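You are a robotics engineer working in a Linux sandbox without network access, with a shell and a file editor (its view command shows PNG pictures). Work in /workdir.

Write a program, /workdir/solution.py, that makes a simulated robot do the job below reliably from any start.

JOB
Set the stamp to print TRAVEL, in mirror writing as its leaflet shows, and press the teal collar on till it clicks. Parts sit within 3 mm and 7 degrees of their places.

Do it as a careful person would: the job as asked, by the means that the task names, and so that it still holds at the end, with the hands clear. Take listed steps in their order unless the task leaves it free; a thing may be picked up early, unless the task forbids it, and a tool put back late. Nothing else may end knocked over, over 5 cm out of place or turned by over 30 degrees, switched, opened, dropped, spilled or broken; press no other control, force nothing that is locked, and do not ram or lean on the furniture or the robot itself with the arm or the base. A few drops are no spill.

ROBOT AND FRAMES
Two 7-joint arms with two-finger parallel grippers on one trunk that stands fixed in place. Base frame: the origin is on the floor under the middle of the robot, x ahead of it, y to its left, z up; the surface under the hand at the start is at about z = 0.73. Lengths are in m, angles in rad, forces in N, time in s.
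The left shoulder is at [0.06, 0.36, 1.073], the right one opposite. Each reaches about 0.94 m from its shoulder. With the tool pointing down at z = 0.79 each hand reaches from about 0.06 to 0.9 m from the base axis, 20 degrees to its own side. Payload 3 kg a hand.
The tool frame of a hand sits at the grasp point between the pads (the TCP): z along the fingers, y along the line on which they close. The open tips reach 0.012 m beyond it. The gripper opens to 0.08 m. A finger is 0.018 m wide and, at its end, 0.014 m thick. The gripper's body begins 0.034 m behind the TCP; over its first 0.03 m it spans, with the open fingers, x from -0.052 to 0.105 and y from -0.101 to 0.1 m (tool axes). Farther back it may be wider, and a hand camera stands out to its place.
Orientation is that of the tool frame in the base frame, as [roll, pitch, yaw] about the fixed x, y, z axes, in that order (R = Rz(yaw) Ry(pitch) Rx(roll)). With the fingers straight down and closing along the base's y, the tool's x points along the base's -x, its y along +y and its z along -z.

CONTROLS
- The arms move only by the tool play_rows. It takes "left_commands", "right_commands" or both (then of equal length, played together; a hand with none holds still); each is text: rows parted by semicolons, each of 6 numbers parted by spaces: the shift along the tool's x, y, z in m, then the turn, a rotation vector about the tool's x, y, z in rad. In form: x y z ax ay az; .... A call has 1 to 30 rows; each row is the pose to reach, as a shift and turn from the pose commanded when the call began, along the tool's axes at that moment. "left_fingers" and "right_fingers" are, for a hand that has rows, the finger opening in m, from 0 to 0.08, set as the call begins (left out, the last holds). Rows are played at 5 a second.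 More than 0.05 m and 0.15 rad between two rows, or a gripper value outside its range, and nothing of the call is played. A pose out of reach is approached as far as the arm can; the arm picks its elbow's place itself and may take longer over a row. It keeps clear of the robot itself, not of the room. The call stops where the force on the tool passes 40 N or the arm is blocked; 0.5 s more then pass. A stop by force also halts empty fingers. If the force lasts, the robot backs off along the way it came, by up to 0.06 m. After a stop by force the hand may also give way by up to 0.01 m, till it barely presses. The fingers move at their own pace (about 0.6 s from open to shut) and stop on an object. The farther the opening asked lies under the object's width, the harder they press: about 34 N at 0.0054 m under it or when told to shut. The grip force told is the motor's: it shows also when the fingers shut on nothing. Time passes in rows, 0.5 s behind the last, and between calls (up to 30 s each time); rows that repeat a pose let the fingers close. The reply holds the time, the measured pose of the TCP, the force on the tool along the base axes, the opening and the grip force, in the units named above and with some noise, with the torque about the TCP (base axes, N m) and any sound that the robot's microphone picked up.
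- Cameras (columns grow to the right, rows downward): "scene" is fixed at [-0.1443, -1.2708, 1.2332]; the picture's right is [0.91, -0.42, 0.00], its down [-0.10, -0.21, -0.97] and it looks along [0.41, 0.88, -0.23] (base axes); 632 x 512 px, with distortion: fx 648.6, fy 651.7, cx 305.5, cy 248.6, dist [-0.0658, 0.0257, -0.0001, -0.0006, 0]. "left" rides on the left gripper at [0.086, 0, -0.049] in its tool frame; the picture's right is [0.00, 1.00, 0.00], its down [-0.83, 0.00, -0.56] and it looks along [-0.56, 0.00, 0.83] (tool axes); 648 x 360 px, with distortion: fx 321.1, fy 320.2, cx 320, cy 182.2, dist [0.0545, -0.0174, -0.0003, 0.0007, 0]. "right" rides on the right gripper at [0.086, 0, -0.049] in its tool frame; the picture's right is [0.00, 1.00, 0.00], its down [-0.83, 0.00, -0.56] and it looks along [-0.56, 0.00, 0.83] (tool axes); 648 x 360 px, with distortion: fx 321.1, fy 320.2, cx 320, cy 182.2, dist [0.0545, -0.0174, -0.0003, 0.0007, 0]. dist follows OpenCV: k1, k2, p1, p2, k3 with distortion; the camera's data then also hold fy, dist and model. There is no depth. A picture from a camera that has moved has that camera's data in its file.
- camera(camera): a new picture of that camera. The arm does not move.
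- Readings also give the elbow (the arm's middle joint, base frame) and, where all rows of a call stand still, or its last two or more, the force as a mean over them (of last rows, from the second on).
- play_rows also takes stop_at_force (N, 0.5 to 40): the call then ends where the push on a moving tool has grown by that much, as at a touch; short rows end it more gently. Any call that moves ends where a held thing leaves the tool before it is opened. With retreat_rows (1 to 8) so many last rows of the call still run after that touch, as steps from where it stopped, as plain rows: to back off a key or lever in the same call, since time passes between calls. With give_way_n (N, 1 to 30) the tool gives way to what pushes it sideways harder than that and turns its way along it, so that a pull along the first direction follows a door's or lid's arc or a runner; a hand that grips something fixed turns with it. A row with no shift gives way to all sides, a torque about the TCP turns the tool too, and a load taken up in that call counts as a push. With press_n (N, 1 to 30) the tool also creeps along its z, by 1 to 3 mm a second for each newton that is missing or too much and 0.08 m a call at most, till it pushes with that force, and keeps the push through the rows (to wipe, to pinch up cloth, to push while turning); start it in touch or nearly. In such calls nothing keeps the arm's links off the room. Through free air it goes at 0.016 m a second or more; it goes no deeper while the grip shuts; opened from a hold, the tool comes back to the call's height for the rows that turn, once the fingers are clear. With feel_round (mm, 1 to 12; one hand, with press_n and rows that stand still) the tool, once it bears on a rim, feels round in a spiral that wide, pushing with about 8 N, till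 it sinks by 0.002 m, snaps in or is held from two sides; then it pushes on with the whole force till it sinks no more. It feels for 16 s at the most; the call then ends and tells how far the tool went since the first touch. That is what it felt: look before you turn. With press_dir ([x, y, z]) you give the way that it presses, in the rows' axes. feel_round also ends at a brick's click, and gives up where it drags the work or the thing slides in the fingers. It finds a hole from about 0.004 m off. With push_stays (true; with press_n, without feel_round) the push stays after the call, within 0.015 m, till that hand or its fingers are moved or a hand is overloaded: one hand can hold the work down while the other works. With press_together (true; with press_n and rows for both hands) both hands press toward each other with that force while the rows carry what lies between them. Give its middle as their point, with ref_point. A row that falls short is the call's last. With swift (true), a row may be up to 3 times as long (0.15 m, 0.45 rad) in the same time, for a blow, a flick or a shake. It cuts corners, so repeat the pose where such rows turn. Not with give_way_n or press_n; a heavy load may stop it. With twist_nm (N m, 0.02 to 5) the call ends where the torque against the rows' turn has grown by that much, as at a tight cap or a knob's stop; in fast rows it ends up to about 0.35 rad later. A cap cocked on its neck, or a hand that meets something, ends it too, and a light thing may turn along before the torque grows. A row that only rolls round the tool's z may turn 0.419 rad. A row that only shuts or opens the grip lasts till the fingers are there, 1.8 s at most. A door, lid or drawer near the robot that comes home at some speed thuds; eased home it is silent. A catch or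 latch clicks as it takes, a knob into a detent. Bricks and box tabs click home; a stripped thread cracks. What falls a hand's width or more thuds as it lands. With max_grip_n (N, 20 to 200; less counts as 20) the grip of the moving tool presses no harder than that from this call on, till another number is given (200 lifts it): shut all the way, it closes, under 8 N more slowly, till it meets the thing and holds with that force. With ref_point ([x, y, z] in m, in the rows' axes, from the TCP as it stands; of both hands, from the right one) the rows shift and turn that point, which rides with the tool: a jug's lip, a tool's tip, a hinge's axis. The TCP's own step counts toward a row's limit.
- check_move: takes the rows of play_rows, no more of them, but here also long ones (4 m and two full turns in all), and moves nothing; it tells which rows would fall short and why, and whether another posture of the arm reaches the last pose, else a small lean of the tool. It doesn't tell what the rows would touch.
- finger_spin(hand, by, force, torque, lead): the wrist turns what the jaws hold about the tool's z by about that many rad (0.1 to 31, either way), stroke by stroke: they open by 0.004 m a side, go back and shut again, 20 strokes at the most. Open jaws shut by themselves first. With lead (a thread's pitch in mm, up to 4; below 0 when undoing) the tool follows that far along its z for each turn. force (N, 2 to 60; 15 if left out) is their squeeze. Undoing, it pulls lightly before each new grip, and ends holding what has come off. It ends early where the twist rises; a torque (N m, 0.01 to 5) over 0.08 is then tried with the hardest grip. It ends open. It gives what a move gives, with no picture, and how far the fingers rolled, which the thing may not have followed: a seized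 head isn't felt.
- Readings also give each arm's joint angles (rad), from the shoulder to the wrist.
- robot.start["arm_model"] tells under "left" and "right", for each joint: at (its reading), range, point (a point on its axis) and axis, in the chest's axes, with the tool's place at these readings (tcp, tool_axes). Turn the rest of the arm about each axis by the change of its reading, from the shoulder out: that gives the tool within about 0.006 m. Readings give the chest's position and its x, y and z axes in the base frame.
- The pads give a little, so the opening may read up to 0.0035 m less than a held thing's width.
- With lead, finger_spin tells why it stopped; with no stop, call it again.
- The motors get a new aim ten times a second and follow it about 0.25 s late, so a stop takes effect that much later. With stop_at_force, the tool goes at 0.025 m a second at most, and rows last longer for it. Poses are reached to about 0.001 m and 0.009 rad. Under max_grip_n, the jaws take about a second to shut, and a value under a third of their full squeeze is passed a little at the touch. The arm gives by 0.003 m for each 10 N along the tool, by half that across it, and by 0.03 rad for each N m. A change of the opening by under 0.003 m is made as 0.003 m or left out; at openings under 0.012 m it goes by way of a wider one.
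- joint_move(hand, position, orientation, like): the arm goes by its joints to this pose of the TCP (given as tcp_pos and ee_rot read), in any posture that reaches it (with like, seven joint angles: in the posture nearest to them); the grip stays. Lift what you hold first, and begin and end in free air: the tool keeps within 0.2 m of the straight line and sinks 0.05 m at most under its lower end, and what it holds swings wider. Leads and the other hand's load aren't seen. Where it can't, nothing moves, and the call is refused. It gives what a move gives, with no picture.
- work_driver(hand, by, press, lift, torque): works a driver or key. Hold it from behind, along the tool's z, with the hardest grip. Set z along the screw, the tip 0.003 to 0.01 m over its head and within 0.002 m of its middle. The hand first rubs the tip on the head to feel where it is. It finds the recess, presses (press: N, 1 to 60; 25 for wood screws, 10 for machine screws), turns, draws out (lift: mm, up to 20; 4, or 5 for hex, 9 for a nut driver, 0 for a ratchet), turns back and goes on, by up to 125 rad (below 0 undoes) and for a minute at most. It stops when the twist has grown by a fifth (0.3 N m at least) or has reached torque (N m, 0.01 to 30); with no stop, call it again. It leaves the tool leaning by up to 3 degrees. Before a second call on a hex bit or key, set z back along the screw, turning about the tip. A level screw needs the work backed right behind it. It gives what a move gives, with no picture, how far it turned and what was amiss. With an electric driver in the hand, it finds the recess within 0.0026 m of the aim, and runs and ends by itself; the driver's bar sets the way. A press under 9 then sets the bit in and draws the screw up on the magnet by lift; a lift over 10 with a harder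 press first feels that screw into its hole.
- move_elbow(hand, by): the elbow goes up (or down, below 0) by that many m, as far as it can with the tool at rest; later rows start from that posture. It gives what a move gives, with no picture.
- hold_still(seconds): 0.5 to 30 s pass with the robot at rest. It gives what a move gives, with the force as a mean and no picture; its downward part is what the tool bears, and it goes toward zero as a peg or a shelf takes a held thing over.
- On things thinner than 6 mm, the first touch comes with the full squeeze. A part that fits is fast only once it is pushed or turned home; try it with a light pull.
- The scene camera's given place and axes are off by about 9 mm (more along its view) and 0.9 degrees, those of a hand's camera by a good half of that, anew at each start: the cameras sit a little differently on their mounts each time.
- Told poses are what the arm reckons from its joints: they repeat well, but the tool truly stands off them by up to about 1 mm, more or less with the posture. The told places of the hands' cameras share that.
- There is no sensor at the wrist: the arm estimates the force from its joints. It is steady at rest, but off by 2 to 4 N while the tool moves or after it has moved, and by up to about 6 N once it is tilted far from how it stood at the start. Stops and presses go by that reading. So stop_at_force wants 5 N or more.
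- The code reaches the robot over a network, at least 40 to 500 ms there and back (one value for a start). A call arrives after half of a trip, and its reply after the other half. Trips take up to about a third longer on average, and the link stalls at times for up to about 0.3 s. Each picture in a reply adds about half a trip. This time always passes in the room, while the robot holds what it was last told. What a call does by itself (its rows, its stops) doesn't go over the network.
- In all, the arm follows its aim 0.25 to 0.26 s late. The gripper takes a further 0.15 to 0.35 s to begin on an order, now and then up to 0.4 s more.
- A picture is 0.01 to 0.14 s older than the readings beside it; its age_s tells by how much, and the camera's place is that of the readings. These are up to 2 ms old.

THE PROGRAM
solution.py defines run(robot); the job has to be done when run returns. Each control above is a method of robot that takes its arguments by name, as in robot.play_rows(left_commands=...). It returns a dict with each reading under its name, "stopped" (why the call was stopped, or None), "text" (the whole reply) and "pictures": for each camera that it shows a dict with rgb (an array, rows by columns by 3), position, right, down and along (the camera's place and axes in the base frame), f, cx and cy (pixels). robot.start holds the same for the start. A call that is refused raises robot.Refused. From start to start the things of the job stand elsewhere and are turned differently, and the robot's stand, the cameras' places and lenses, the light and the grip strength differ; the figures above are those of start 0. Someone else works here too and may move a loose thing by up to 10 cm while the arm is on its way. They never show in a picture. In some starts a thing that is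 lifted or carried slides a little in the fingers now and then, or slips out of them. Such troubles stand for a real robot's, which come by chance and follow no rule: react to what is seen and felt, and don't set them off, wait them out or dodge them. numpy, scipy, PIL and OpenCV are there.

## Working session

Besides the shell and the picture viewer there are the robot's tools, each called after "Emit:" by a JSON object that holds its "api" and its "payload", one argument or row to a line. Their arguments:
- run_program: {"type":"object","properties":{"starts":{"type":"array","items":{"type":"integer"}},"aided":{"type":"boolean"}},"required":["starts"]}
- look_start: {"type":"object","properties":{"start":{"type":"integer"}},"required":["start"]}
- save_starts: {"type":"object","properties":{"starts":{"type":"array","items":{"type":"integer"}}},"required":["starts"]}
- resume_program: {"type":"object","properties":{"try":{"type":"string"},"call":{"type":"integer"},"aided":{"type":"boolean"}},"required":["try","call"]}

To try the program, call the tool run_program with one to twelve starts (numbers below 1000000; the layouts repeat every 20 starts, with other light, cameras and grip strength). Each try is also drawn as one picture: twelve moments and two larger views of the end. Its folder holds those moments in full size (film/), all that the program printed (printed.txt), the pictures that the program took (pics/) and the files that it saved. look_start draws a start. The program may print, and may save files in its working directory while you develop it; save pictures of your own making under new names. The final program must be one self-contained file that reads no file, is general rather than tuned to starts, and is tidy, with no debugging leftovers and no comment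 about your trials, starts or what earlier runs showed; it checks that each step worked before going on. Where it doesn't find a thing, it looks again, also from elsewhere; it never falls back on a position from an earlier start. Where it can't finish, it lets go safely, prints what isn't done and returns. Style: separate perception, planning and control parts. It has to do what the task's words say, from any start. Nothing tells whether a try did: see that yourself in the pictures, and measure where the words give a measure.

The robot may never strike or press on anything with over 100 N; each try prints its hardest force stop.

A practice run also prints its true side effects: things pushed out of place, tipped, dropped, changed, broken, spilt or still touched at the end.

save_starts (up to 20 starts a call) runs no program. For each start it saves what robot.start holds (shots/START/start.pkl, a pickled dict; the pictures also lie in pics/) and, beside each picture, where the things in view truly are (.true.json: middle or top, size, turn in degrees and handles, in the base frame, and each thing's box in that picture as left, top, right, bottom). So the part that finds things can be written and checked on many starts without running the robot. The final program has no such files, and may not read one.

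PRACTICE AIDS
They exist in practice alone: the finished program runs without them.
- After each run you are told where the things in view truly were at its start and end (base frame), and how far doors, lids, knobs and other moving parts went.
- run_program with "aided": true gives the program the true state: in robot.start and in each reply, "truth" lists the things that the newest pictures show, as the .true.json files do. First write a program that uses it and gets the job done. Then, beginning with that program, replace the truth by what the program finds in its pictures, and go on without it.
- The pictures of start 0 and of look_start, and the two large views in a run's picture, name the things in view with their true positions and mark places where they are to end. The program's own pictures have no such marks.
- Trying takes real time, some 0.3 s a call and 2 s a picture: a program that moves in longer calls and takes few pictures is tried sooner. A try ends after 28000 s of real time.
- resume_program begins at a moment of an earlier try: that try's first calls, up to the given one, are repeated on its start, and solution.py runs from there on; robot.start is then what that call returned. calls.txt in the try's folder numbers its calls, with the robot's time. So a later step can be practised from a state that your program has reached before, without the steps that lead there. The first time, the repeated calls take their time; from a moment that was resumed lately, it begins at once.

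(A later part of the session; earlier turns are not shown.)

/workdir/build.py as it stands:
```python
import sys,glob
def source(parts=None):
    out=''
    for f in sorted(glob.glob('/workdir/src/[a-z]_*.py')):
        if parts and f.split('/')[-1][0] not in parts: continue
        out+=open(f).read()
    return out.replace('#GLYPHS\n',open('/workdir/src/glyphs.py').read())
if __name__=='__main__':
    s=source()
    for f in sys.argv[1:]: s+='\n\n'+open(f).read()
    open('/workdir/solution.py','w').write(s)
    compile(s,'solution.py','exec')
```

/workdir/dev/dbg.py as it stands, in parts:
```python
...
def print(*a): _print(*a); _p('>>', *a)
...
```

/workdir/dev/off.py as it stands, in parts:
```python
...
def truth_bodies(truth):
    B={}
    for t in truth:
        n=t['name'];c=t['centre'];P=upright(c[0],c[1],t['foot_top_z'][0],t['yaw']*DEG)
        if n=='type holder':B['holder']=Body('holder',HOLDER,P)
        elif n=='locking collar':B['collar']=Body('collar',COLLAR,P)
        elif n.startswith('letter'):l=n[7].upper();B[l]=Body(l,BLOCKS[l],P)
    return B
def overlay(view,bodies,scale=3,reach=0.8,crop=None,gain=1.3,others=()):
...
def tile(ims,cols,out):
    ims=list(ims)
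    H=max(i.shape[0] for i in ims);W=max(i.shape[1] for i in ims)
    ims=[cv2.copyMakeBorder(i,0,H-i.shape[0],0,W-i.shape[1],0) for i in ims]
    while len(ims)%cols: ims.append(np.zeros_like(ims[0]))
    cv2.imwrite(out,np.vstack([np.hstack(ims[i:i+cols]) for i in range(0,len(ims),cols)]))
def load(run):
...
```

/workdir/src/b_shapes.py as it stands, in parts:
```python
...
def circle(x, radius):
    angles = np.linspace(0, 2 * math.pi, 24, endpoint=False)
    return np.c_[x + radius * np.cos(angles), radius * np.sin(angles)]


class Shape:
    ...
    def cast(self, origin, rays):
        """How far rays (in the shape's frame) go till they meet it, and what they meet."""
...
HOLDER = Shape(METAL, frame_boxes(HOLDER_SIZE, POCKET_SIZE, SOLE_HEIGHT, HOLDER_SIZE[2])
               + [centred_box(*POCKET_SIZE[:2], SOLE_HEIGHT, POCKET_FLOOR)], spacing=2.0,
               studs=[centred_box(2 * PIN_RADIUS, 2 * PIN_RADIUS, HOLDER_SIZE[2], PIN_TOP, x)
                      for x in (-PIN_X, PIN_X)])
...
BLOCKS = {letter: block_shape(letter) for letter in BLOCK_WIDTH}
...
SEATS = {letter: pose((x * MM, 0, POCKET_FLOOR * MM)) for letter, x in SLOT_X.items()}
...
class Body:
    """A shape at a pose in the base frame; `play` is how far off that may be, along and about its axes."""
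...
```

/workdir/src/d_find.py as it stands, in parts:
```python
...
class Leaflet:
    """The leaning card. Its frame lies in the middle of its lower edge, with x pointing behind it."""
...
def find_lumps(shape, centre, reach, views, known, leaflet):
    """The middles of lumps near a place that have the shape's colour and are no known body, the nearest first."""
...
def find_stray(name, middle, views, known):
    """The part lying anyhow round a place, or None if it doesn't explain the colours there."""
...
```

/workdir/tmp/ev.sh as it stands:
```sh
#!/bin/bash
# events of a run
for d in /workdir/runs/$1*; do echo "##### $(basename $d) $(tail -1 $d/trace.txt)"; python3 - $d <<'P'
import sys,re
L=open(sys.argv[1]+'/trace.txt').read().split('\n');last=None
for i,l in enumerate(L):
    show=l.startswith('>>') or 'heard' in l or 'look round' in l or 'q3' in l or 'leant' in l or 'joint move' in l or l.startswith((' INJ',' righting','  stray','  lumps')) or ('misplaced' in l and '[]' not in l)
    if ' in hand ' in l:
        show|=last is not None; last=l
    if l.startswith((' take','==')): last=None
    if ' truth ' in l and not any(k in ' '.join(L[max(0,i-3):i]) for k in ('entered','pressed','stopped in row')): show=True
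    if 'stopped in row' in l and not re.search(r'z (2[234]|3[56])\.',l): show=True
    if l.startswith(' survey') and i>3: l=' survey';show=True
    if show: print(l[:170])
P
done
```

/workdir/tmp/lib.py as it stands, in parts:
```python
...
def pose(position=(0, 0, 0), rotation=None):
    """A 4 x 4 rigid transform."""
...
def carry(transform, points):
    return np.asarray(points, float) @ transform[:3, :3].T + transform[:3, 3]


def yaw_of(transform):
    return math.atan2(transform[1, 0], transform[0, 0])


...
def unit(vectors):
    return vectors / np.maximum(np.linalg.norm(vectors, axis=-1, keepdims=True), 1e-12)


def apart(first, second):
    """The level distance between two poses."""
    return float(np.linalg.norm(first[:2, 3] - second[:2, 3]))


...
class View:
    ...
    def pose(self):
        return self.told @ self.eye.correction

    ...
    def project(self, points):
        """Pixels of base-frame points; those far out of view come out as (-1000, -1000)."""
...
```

Emit:
{"api": "run_program", "payload": {
  "starts": [131,132,133,136,137,139],
  "aided": true
}}

```text
start 131: the program ran to its end; ended at 1114 s after 614 calls; force stops 0; side effects: none; picture: runs/016_start131/film.png
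truly, at the start (base frame, m): type holder middle [0.476, 0.126, 0.743], turned -117.0 degrees; letter l block middle [0.328, 0.051, 0.744], turned 53.0 degrees; letter e block middle [0.492, 0.24, 0.744], turned 152.0 degrees; letter v block middle [0.45, -0.041, 0.744], turned 72.0 degrees; letter a block middle [0.567, 0.263, 0.744], turned 104.0 degrees; letter r block middle [0.565, 0.075, 0.744], turned -161.0 degrees; letter t block middle [0.59, 0.364, 0.744], turned 46.0 degrees; locking collar middle [0.578, -0.056, 0.734], turned 96.0 degrees; letter s block middle [0.502, 0.365, 0.744], turned -85.0 degrees; letter o block middle [0.552, -0.19, 0.744], turned -96.0 degrees; stamp leaflet middle [0.747, 0.153, 0.863], turned -84.0 degrees; tape hub middle [0.484, -0.353, 0.757], turned -90.0 degrees
truly, at the end (base frame, m): type holder middle [0.476, 0.126, 0.743], turned -117.0 degrees; letter l block middle [0.457, 0.089, 0.756], turned 62.0 degrees; letter e block middle [0.464, 0.104, 0.756], turned 63.0 degrees; letter v block middle [0.472, 0.118, 0.756], turned 63.0 degrees; letter a block middle [0.48, 0.134, 0.756], turned 63.0 degrees; letter r block middle [0.488, 0.15, 0.756], turned 63.0 degrees; letter t block middle [0.495, 0.164, 0.756], turned 63.0 degrees; locking collar middle [0.529, 0.062, 0.734], turned 61.0 degrees; tape hub middle [0.4, -0.437, 0.757], turned -90.0 degrees; tape hub middle [0.484, -0.437, 0.757], turned -90.0 degrees; tape hub middle [0.4, -0.353, 0.757], turned -90.0 degrees; hub block middle [0.442, -0.395, 0.739], turned -90.0 degrees; tape hub middle [0.484, -0.353, 0.757], turned -90.0 degrees; letter s block middle [0.502, 0.365, 0.744], turned -85.0 degrees; dispenser leaflet middle [0.731, -0.61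, 0.863], turned -90.0 degrees
Again, as the T slipped out of the fingers.
Again, as the A was dropped for a test.
Again, as the A slipped out of the fingers.
Again, as the E was dropped for a test.
Again, as the collar was dropped for a test.
Not done: collar is not in place; the collar has not clicked; no headway in 30 steps.

start 132: the program ran to its end; ended at 616 s after 284 calls; force stops 0; side effects: none; picture: runs/016_start132/film.png
truly, at the start (base frame, m): type holder middle [0.611, 0.251, 0.743], turned 95.0 degrees; letter l block middle [0.429, 0.219, 0.744], turned -115.0 degrees; letter e block middle [0.633, 0.373, 0.744], turned -115.0 degrees; letter v block middle [0.648, 0.146, 0.744], turned 153.0 degrees; letter a block middle [0.609, 0.059, 0.744], turned -52.0 degrees; letter r block middle [0.545, 0.24, 0.744], turned 83.0 degrees; letter t block middle [0.502, 0.275, 0.744], turned 157.0 degrees; locking collar middle [0.449, 0.003, 0.734], turned 101.0 degrees; letter o block middle [0.602, -0.14, 0.744], turned -96.0 degrees; stamp leaflet middle [0.82, 0.124, 0.863], turned -100.0 degrees; letter s block middle [0.552, 0.415, 0.744], turned -85.0 degrees
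truly, at the end (base frame, m): type holder middle [0.628, 0.267, 0.743], turned 98.0 degrees; letter l block middle [0.634, 0.225, 0.756], turned 98.0 degrees; letter e block middle [0.631, 0.241, 0.756], turned 98.0 degrees; letter v block middle [0.629, 0.258, 0.756], turned 98.0 degrees; letter a block middle [0.627, 0.275, 0.756], turned 98.0 degrees; letter r block middle [0.624, 0.292, 0.756], turned 98.0 degrees; letter t block middle [0.622, 0.309, 0.756], turned 98.0 degrees; locking collar middle [0.628, 0.267, 0.755], turned 98.0 degrees; tape hub middle [0.45, -0.387, 0.757], turned -90.0 degrees; tape hub middle [0.534, -0.387, 0.757], turned -90.0 degrees; letter s block middle [0.552, 0.415, 0.744], turned -85.0 degrees; tape hub middle [0.45, -0.303, 0.757], turned -90.0 degrees; hub block middle [0.492, -0.345, 0.739], turned -90.0 degrees; tape hub middle [0.534, -0.303, 0.757], turned -90.0 degrees; dispenser leaflet middle [0.781, -0.56, 0.863], turned -90.0 degrees
Again, as the holder was not where it had been.
Again, as the A was dropped for a test.
Again, as the collar was dropped for a test.
The stamp is set to TRAVEL and its collar has clicked.

start 133: the program ran to its end; ended at 1020 s after 440 calls; force stops 0; side effects: none; picture: runs/016_start133/film.png
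truly, at the start (base frame, m): type holder middle [0.476, 0.156, 0.743], turned -94.0 degrees; letter l block middle [0.402, 0.262, 0.744], turned -3.0 degrees; letter e block middle [0.591, 0.255, 0.744], turned -172.0 degrees; letter v block middle [0.62, 0.181, 0.744], turned 87.0 degrees; letter a block middle [0.553, 0.152, 0.744], turned 137.0 degrees; letter r block middle [0.482, 0.044, 0.744], turned -97.0 degrees; letter t block middle [0.546, 0.234, 0.744], turned -101.0 degrees; locking collar middle [0.566, -0.011, 0.734], turned 71.0 degrees; letter s block middle [0.552, 0.415, 0.744], turned -85.0 degrees; letter o block middle [0.602, -0.14, 0.744], turned -96.0 degrees; tape hub middle [0.534, -0.303, 0.757], turned -90.0 degrees; tape hub middle [0.45, -0.303, 0.757], turned -90.0 degrees; stamp leaflet middle [0.799, 0.205, 0.863], turned -80.0 degrees
truly, at the end (base frame, m): type holder middle [0.474, 0.157, 0.743], turned -96.0 degrees; letter l block middle [0.469, 0.114, 0.756], turned 83.0 degrees; letter e block middle [0.471, 0.131, 0.756], turned 83.0 degrees; letter v block middle [0.473, 0.147, 0.756], turned 83.0 degrees; letter a block middle [0.475, 0.165, 0.756], turned 83.0 degrees; letter r block middle [0.477, 0.182, 0.756], turned 83.0 degrees; letter t block middle [0.479, 0.199, 0.756], turned 83.0 degrees; locking collar middle [0.474, 0.157, 0.755], turned 83.0 degrees; tape hub middle [0.45, -0.387, 0.757], turned -90.0 degrees; tape hub middle [0.534, -0.387, 0.757], turned -90.0 degrees; letter s block middle [0.552, 0.415, 0.744], turned -85.0 degrees; tape hub middle [0.45, -0.303, 0.757], turned -90.0 degrees; hub block middle [0.492, -0.345, 0.739], turned -90.0 degrees; tape hub middle [0.534, -0.303, 0.757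], turned -90.0 degrees; dispenser leaflet middle [0.781, -0.56, 0.863], turned -90.0 degrees
Again, as the T was dropped for a test.
Again, as the R was dropped for a test.
Again, as the fingers did not find the R.
Again, as the fingers did not find the R.
Again, as the A was dropped for a test.
Again, as the E was dropped for a test.
Again, as the collar was not where it had been.
The stamp is set to TRAVEL and its collar has clicked.

start 136: the program ran to its end; ended at 960 s after 429 calls; force stops 0; side effects: none; picture: runs/016_start136/film.png
truly, at the start (base frame, m): type holder middle [0.556, 0.009, 0.743], turned 112.0 degrees; letter l block middle [0.567, -0.111, 0.744], turned -89.0 degrees; letter e block middle [0.531, 0.255, 0.744], turned -171.0 degrees; letter v block middle [0.499, -0.106, 0.744], turned 80.0 degrees; letter a block middle [0.456, -0.037, 0.744], turned 12.0 degrees; letter r block middle [0.422, -0.356, 0.744], turned -12.0 degrees; letter t block middle [0.633, -0.172, 0.744], turned 21.0 degrees; locking collar middle [0.388, -0.076, 0.734], turned -74.0 degrees; letter s block middle [0.552, 0.215, 0.744], turned -85.0 degrees; letter o block middle [0.602, -0.34, 0.744], turned -96.0 degrees; stamp leaflet middle [0.792, -0.074, 0.863], turned -96.0 degrees; tape hub middle [0.534, -0.503, 0.757], turned -90.0 degrees; tape hub middle [0.45, -0.503, 0.757], turned -90.0 degrees
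truly, at the end (base frame, m): type holder middle [0.584, -0.06, 0.743], turned 133.0 degrees; letter l block middle [0.612, -0.09, 0.756], turned 133.0 degrees; letter e block middle [0.601, -0.079, 0.756], turned 133.0 degrees; letter v block middle [0.59, -0.066, 0.756], turned 133.0 degrees; letter a block middle [0.577, -0.054, 0.756], turned 133.0 degrees; letter r block middle [0.566, -0.04, 0.756], turned 133.0 degrees; letter t block middle [0.555, -0.028, 0.756], turned 133.0 degrees; locking collar middle [0.584, -0.06, 0.755], turned -48.0 degrees; tape hub middle [0.45, -0.503, 0.757], turned -90.0 degrees; tape hub middle [0.534, -0.503, 0.757], turned -90.0 degrees; hub block middle [0.492, -0.545, 0.739], turned -90.0 degrees; letter o block middle [0.602, -0.34, 0.744], turned -96.0 degrees
Again, as the holder was not where it had been.
Again, as the R was dropped for a test.
Again, as the A was dropped for a test.
Again, as the E was dropped for a test.
The stamp is set to TRAVEL and its collar has clicked.

start 137: the program ran to its end; ended at 826 s after 344 calls; force stops 0; side effects: none; picture: runs/016_start137/film.png
truly, at the start (base frame, m): type holder middle [0.537, -0.097, 0.743], turned -141.0 degrees; letter l block middle [0.346, 0.126, 0.744], turned -32.0 degrees; letter e block middle [0.564, 0.149, 0.744], turned -152.0 degrees; letter v block middle [0.652, -0.306, 0.744], turned -6.0 degrees; letter a block middle [0.411, -0.028, 0.744], turned 93.0 degrees; letter r block middle [0.513, 0.087, 0.744], turned 94.0 degrees; letter t block middle [0.455, 0.038, 0.744], turned 36.0 degrees; locking collar middle [0.347, -0.209, 0.734], turned -133.0 degrees; letter s block middle [0.502, 0.265, 0.744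], turned -85.0 degrees; letter o block middle [0.552, -0.29, 0.744], turned -96.0 degrees; stamp leaflet middle [0.725, 0.071, 0.863], turned -91.0 degrees; tape hub middle [0.484, -0.453, 0.757], turned -90.0 degrees; tape hub middle [0.4, -0.453, 0.757], turned -90.0 degrees; hub block middle [0.442, -0.495, 0.739], turned -90.0 degrees; tape hub middle [0.484, -0.537, 0.757], turned -90.0 degrees
truly, at the end (base frame, m): type holder middle [0.538, -0.097, 0.743], turned -141.0 degrees; letter l block middle [0.505, -0.123, 0.756], turned 39.0 degrees; letter e block middle [0.517, -0.113, 0.756], turned 39.0 degrees; letter v block middle [0.531, -0.103, 0.756], turned 39.0 degrees; letter a block middle [0.545, -0.092, 0.756], turned 39.0 degrees; letter r block middle [0.558, -0.081, 0.756], turned 39.0 degrees; letter t block middle [0.571, -0.07, 0.756], turned 39.0 degrees; locking collar middle [0.538, -0.097, 0.755], turned -141.0 degrees; tape hub middle [0.4, -0.537, 0.757], turned -90.0 degrees; tape hub middle [0.4, -0.453, 0.757], turned -90.0 degrees; tape hub middle [0.484, -0.537, 0.757], turned -90.0 degrees; tape hub middle [0.484, -0.453, 0.757], turned -90.0 degrees; hub block middle [0.442, -0.495, 0.739], turned -90.0 degrees; letter o block middle [0.552, -0.29, 0.744], turned -96.0 degrees; letter s block middle [0.502, 0.265, 0.744], turned -85.0 degrees
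Again, as the T was dropped for a test.
Again, as the A was dropped for a test.
Again, as the L was dropped for a test.
Again, as the collar was dropped for a test.
The stamp is set to TRAVEL and its collar has clicked.

start 139: the program ran to its end; ended at 739 s after 327 calls; force stops 0; side effects: none; picture: runs/016_start139/film.png
truly, at the start (base frame, m): type holder middle [0.417, 0.06, 0.743], turned -13.0 degrees; letter l block middle [0.299, 0.029, 0.744], turned 158.0 degrees; letter e block middle [0.464, -0.078, 0.744], turned -72.0 degrees; letter v block middle [0.46, 0.243, 0.744], turned -63.0 degrees; letter a block middle [0.302, 0.114, 0.744], turned 56.0 degrees; letter r block middle [0.55, 0.002, 0.744], turned 41.0 degrees; letter t block middle [0.528, 0.207, 0.744], turned 141.0 degrees; locking collar middle [0.379, -0.171, 0.734], turned 28.0 degrees; letter s block middle [0.502, 0.315, 0.744], turned -85.0 degrees; letter o block middle [0.552, -0.24, 0.744], turned -96.0 degrees; stamp leaflet middle [0.694, 0.02, 0.863], turned -92.0 degrees; tape hub middle [0.484, -0.403, 0.757], turned -90.0 degrees; tape hub middle [0.4, -0.403, 0.757], turned -90.0 degrees; hub block middle [0.442, -0.445, 0.739], turned -90.0 degrees
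truly, at the end (base frame, m): type holder middle [0.416, 0.059, 0.743], turned -14.0 degrees; letter l block middle [0.457, 0.049, 0.756], turned 166.0 degrees; letter e block middle [0.441, 0.053, 0.756], turned 166.0 degrees; letter v block middle [0.425, 0.057, 0.756], turned 166.0 degrees; letter a block middle [0.407, 0.061, 0.756], turned 166.0 degrees; letter r block middle [0.391, 0.065, 0.756], turned 166.0 degrees; letter t block middle [0.374, 0.069, 0.756], turned 166.0 degrees; locking collar middle [0.416, 0.059, 0.755], turned 166.0 degrees; tape hub middle [0.4, -0.487, 0.757], turned -90.0 degrees; tape hub middle [0.484, -0.487, 0.757], turned -90.0 degrees; tape hub middle [0.4, -0.403, 0.757], turned -90.0 degrees; tape hub middle [0.484, -0.403, 0.757], turned -90.0 degrees; hub block middle [0.442, -0.445, 0.739], turned -90.0 degrees; letter s block middle [0.502, 0.315, 0.744], turned -85.0 degrees; dispenser leaflet middle [0.731, -0.66, 0.863], turned -90.0 degrees; letter o block middle [0.552, -0.24, 0.744], turned -96.0 degrees
Again, as the R was dropped for a test.
Again, as the fingers met something on the way to the R.
Again, as the V was dropped for a test.
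Again, as the E was dropped for a test.
Again, as the L was dropped for a test.
The stamp is set to TRAVEL and its collar has clicked.
```

```bash
cd /workdir && sed -n '/INJECT collar/,$p' runs/016_start131/trace.txt | cut -c1-170 | head -50; echo; tmp/ev.sh 016_start133 | sed -n '/INJECT R/,/INJECT A/p';  tmp/ev.sh 016_start139 | sed -n '/INJECT R/,/INJECT V/p'
```

```text
 INJECT collar over 17 18
     #339 t 776 in hand collar [-0.  -0.2  9.7] tilt 0
     #340 t 777 in hand collar [-3.4 59.3 60.2] tilt 180
>> Again, as the collar was dropped for a test.
     #342 t 780 truth collar ([0.53, 0.083, 0.734], 61.0, 180)
 look round collar
== collar #351 t 800
 take left collar (0.5302 0.0832 0.0 yaw 60.8) heading -90 cost 1.0
    fit #353 p82 m 0.98 collar 0.98 1.00 n640 [ 0.4 -0.2  0.   1.9 -0.8  1.3]
  width 0.0156
     #357 t 816 in hand collar [ 0.8 58.8  9.1] tilt 180
    fit #360 p83 m 0.99 collar 0.99 1.00 n641 [-1.3 -1.2 -0.3  2.  -0.3 14.2]
    fit #360 p83 m 0.08 collar 0.69 0.12 n629 [-1.4  0.8 -0.5  1.6  0.6 12.9]
    fit #360 p83 m 0.18 collar 0.73 0.24 n588 [ 1.9 -1.9 -0.6  1.8 -0.4 13.7]
== collar #360 t 818
 take left collar (0.5297 0.0685 0.0 yaw 60.8) heading -90 cost 1.0
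    fit #362 p84 m 0.98 collar 0.98 1.00 n640 [ 0.  -0.1 -0.   1.9 -0.6  0.7]
     #365 t 825 truth collar ([0.529, 0.068, 0.735], 61.0, 180)
  width 0.0156
     #366 t 826 in hand collar [ 0.2 58.8  9.2] tilt 180
     #367 t 827 truth collar ([0.53, 0.068, 0.734], 61.0, 180)
    fit #369 p85 m 0.98 collar 0.98 1.00 n640 [-0.7 -0.2 -0.2  1.7 -0.2 15.7]
    fit #369 p85 m 0.12 collar 0.70 0.17 n629 [-1.2 -0.3 -0.4  1.5  0.7 15. ]
    fit #369 p85 m 0.16 collar 0.73 0.22 n587 [ 1.9  0.4 -0.5  1.5 -0.2 15. ]
== collar #369 t 829
 take left collar (0.5297 0.0683 0.0 yaw 60.9) heading -90 cost 1.0
    fit #371 p86 m 0.97 collar 0.97 1.00 n640 [ 0.  -0.1 -0.2  1.8 -0.5  0.2]
  width 0.0156
     #377 t 838 in hand collar [ 0.3 59.   9.2] tilt 180
     #378 t 839 truth collar ([0.529, 0.068, 0.734], 61.0, 180)
    fit #380 p87 m 0.97 collar 0.97 1.00 n640 [-0.7 -0.1 -0.1  1.7 -0.4 15.3]
    fit #380 p87 m 0.09 collar 0.68 0.13 n629 [-0.8 -0.2 -0.4  1.4  0.8 14.8]
    fit #380 p87 m 0.18 collar 0.73 0.24 n587 [ 1.9  0.5 -0.5  1.4 -0.2 14.6]
== collar #380 t 841
 take left collar (0.5295 0.0680 0.0 yaw 60.9) heading -90 cost 1.0
    fit #382 p88 m 0.97 collar 0.97 1.00 n640 [ 0.1  0.  -0.1  1.8 -0.4  0.1]
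  width 0.0156
     #386 t 848 in hand collar [ 0.7 59.4  9. ] tilt 180
    fit #389 p89 m 0.98 collar 0.98 1.00 n641 [-1.4 -1.5 -0.2  1.5 -0.  14.5]
    fit #389 p89 m 0.08 collar 0.69 0.12 n629 [-0.1 -2.1 -0.3  1.2  0.5 13. ]
    fit #389 p89 m 0.19 collar 0.74 0.26 n585 [ 1.1 -0.9 -0.5  1.3 -0.  14.1]
== collar #389 t 851
 take left collar (0.5293 0.0679 0.0 yaw 60.8) heading -90 cost 1.0
    fit #391 p90 m 0.99 collar 0.99 1.00 n641 [ 0.  -0.2 -0.1  1.8 -0.5  0.8]
     #394 t 858 truth collar ([0.529, 0.068, 0.735], 61.0, 180)
  width 0.0156
     #395 t 858 in hand collar [ 0.2 59.5  9. ] tilt 180
    fit #398 p91 m 0.98 collar 0.98 1.00 n640 [ 0.5  0.8 -0.   1.8 -0.6 15.8]
    fit #398 p91 m 0.09 collar 0.69 0.13 n629 [-1.5 -0.2 -0.3  1.2  0.5 15. ]
    fit #398 p91 m 0.17 collar 0.73 0.24 n585 [ 1.9  0.5 -0.4  1.4 -0.2 14.8]

 INJECT R tilt 21 34
     #157 t 426 in hand R [-16.1 -22.4  51.1] tilt 69
>> Again, as the R was dropped for a test.
     #159 t 429 truth R ([0.468, 0.116, 0.76], 127.0, 69)
 look round R
  lumps #168 p46 [[469.0, 117.0, 759.0], [294.0, 140.0, 758.0]]
  lumps #177 p50 [[470.0, 121.0, 758.0], [469.0, 160.0, 761.0]]
  stray R mid [468. 117. 760.] up [ 0.93 -0.25  0.26] low 15.6
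 righting side 1 axis 1 lean 18 -> -46 z 37 cost 4.4 to R mid [490. 292. 744.] up [ 0.18 -0.    0.98] low 0.0
     #180 t 490 truth holder ([0.474, 0.157, 0.743], -96.0, 0)
     #180 t 490 truth R ([0.467, 0.117, 0.759], 141.0, 71)
>> Again, as the fingers did not find the R.
 look round R
  lumps #192 p54 [[467.0, 118.0, 760.0], [283.0, 62.0, 755.0]]
  lumps #201 p58 [[468.0, 121.0, 758.0]]
  stray R mid [466. 118. 760.] up [-0.99 -0.02  0.16] low 19.5
 righting side 1 axis 1 lean 18 -> -46 z 37 cost 0.7 to R mid [487. 294. 745.] up [-0.28  0.    0.96] low -0.0
     #204 t 562 truth R ([0.466, 0.118, 0.759], 151.0, 73)
>> Again, as the fingers did not find the R.
 look round R
  lumps #217 p62 [[468.0, 120.0, 758.0], [292.0, 78.0, 755.0]]
  lumps #226 p66 [[468.0, 126.0, 757.0]]
  stray R mid [465. 119. 759.] up [ 0.19 -0.97  0.15] low 12.0
 righting side 1 axis 0 lean 18 -> -46 z 35 cost 2.3 to R mid [485. 296. 746.] up [-0.   -0.3   0.95] low 0.0
     #229 t 637 truth R ([0.465, 0.119, 0.759], 157.0, 75)
     #230 t 638 in hand R [-0.2 -0.2  6.8] tilt 75
     #231 t 645 in hand R [-0.2 -0.2  6.5] tilt 11
   #233 t 650 z 20.7 F [1.5, -0.9, -0.1] w 0.0165 stopped in row 10 (left hand): the force on the tool changed by as much as  
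 look round R
 INJECT A carry 8 15
 INJECT R carry 28 41
     #80 t 197 in hand R [-7.4 -4.  48.9] tilt 71
>> Again, as the R was dropped for a test.
     #82 t 200 truth R ([0.439, 0.058, 0.756], 103.0, 71)
 look round R
  lumps #91 p25 [[440.0, 57.0, 755.0]]
  lumps #100 p29 [[439.0, 57.0, 754.0]]
  stray R mid [439.  58. 755.] up [-0.93 -0.15  0.33] low 11.4
 righting side 1 axis 1 lean 26 -> -45 z 35 cost 2.2 to R mid [385. -28. 743.] up [-0. -0.  1.] low 0.0
     #106 t 288 truth R ([0.437, 0.059, 0.755], 77.0, 79)
>> Again, as the fingers met something on the way to the R.
 look round R
  lumps #116 p33 [[438.0, 58.0, 755.0]]
  lumps #125 p37 [[437.0, 58.0, 756.0]]
  stray R mid [438.  58. 754.] up [-0.95 -0.22  0.2 ] low 11.0
 righting side 1 axis 1 lean 26 -> -46 z 35 cost 4.2 to R mid [385. -28. 744.] up [-0.11  0.    0.99] low -0.0
     #130 t 361 truth R ([0.44, 0.057, 0.758], 123.0, 75)
     #131 t 362 in hand R [-6.9 -1.  11.6] tilt 75
     #132 t 367 in hand R [-6.6 -0.3 12.1] tilt 4
   #134 t 372 z 27.1 F [-0.3, -1.2, 1.9] w 0.0213 stopped in row 8 (left hand): the force on the tool changed by as much as w 
 INJECT V carry 11 30
```

```bash
cd /workdir && cat > tmp/v4.py <<'E'
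import sys; sys.path.insert(0,'/workdir/dev')
from off import *
V,B,leaf,eyes,L=load('/workdir/runs/016_start131')
ims=[]
for i in (82,83):
    v=V[i]; v.eye.correction=L[i][6]; ims.append(overlay(v,[],scale=3,crop=((0.53,0.075,0.735),960,700)))
for i in range(60,78):
    if L[i][7] and L[i][7][0]=='collar' or any(t['name']=='locking collar' for t in L[i][4]) and apart(L[i][2],pose((.578,-.056,0)))<.02: print(i,L[i][2][:3,3])
i=[i for i in range(60,78) if apart(L[i][2],pose((.578,-.056,0)))<.02][-1]
v=V[i]; v.eye.correction=L[i][6]; ims.append(overlay(v,[],scale=3,crop=((.578,-.056,0.735),960,700)))
i=80;v=V[i]; v.eye.correction=L[i][6]; ims.append(overlay(v,[],scale=4,crop=((.53,.083,0.735),960,700)))
tile(ims,2,'/workdir/tmp/a.png')
E
python3 tmp/v4.py
```

```text
77 [ 0.58 -0.06  0.81]
```

View /workdir/tmp/a.png

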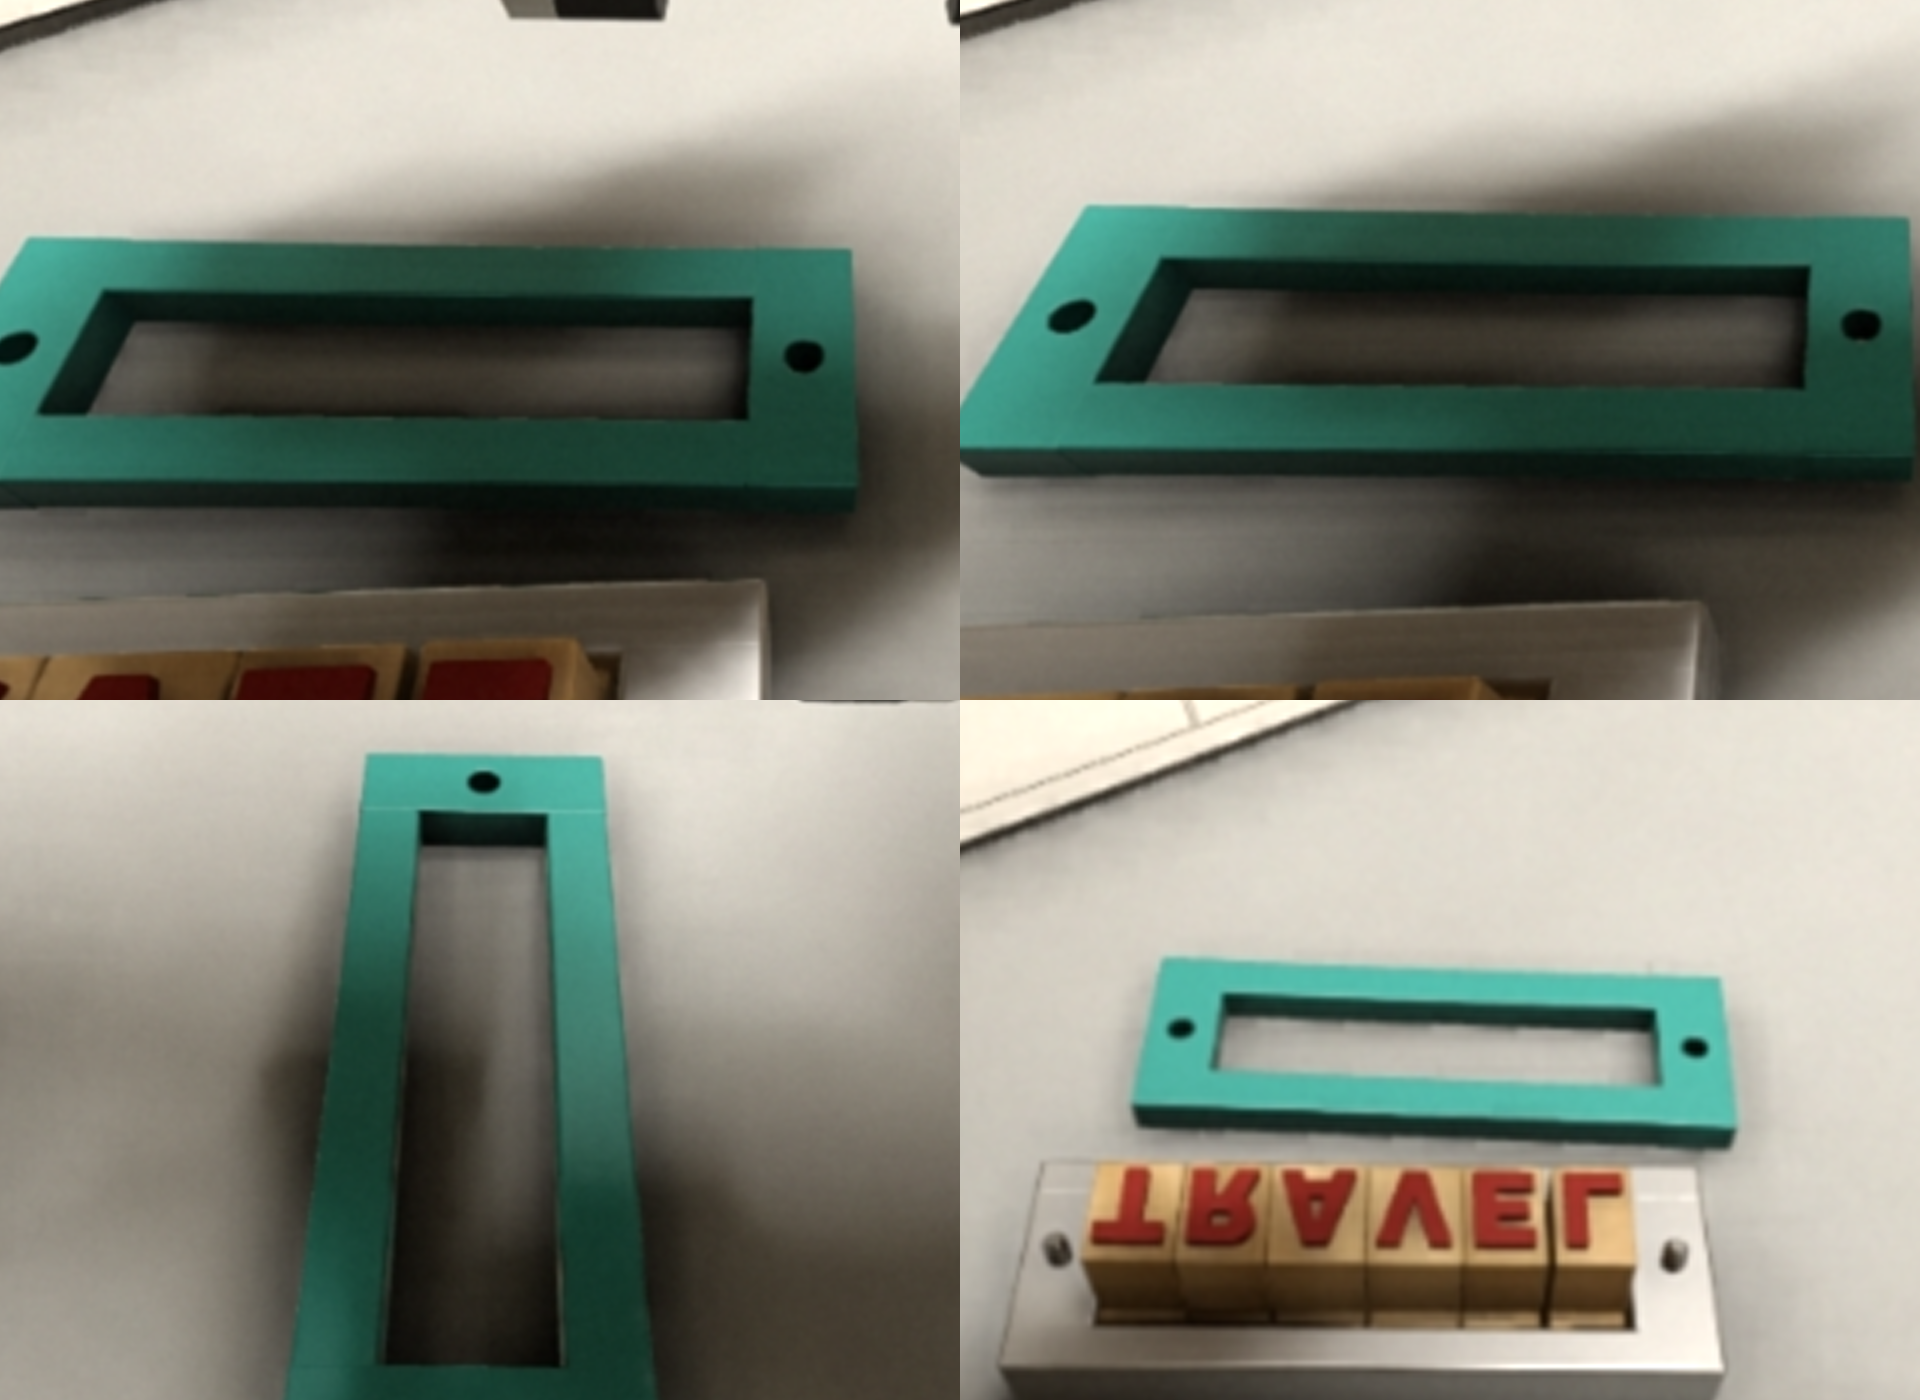

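```bash
cd /workdir && cat > tmp/v5.py <<'E'
import sys; sys.path.insert(0,'/workdir/dev')
from off import *
def case(run,last,name,seated):
    V,B,leaf,eyes,L=load(run); vs=V[last-3:last+1]; vs[0].eye.correction=L[last][6]
    T={}
    for e in L[:last+1]: T.update(truth_bodies(e[4] or []))
    H=Body('holder',HOLDER,L[last][8]); known=[H]+[Body(k,BLOCKS[k],H.pose@SEATS[k]) for k in seated]+[b for k,b in T.items() if k not in (name,'holder',*seated)]
    t=[t for e in L[last-3:last+1] for t in e[4] if t['name'].startswith('letter '+name.lower())][-1]
    m=find_lumps(BLOCKS[name],np.array(t['centre']),0.047,vs,known,Leaflet(*leaf[:2,3],yaw_of(leaf)))[0]
    b=find_stray(name,m,vs,known); print(t['centre'],t['yaw'],t['tilt'],m*1000,b.middle*1000,b.pose[2,:3],b.lowest)
    ims=[]
    for v in vs:
        im=overlay(v,[],scale=4,crop=(b.middle,480,400))
        full=cv2.resize(np.clip(v.colours[:,:,::-1]*1.3,0,255).astype('u1'),None,fx=4,fy=4,interpolation=cv2.INTER_CUBIC)
        P=carry(b.pose,b.shape.points); sh=v.cast(unit(P-v.origin),[b,*known])[0]>np.linalg.norm(P-v.origin,axis=1)-.001
        for p in v.project(P[sh]): cv2.circle(full,tuple(np.round((p+.5)*4-.5).astype(int)),1,(0,255,0),-1)
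        c=v.project(b.middle)*4; x0=int(np.clip(c[0]-240,0,full.shape[1]-480)); y0=int(np.clip(c[1]-200,0,full.shape[0]-400))
        ims.append(full[y0:y0+400,x0:x0+480][::-1,::-1].copy())
    return ims
if __name__=='__main__':
    r='/workdir/runs/016_start133'
    tile(case(r,50,'R','T')+case(r,58,'R','T')+case(r,66,'R','T')+case('/workdir/runs/016_start139',29,'R','T'),4,'/workdir/tmp/a.png')
E
python3 tmp/v5.py
```

```text
[0.468, 0.116, 0.76] 127.0 69 [470.71 123.91 758.2 ] [468.38 117.5  759.29] [-0.94 -0.15  0.3 ] 0.015850795616525803
[0.467, 0.116, 0.759] 141.0 72 [468.19 121.39 757.71] [466.92 117.35 759.15] [ 0.03 -0.96  0.29] 0.012011110849325601
[0.466, 0.118, 0.759] 151.0 75 [468.13 123.93 758.26] [465.6  119.44 758.34] [ 0.18 -0.98  0.09] 0.012249790930147553
[0.439, 0.058, 0.756] 103.0 71 [439.79  57.   754.63] [439.11  57.62 755.05] [-0.93 -0.15  0.32] 0.011389644673698851
```

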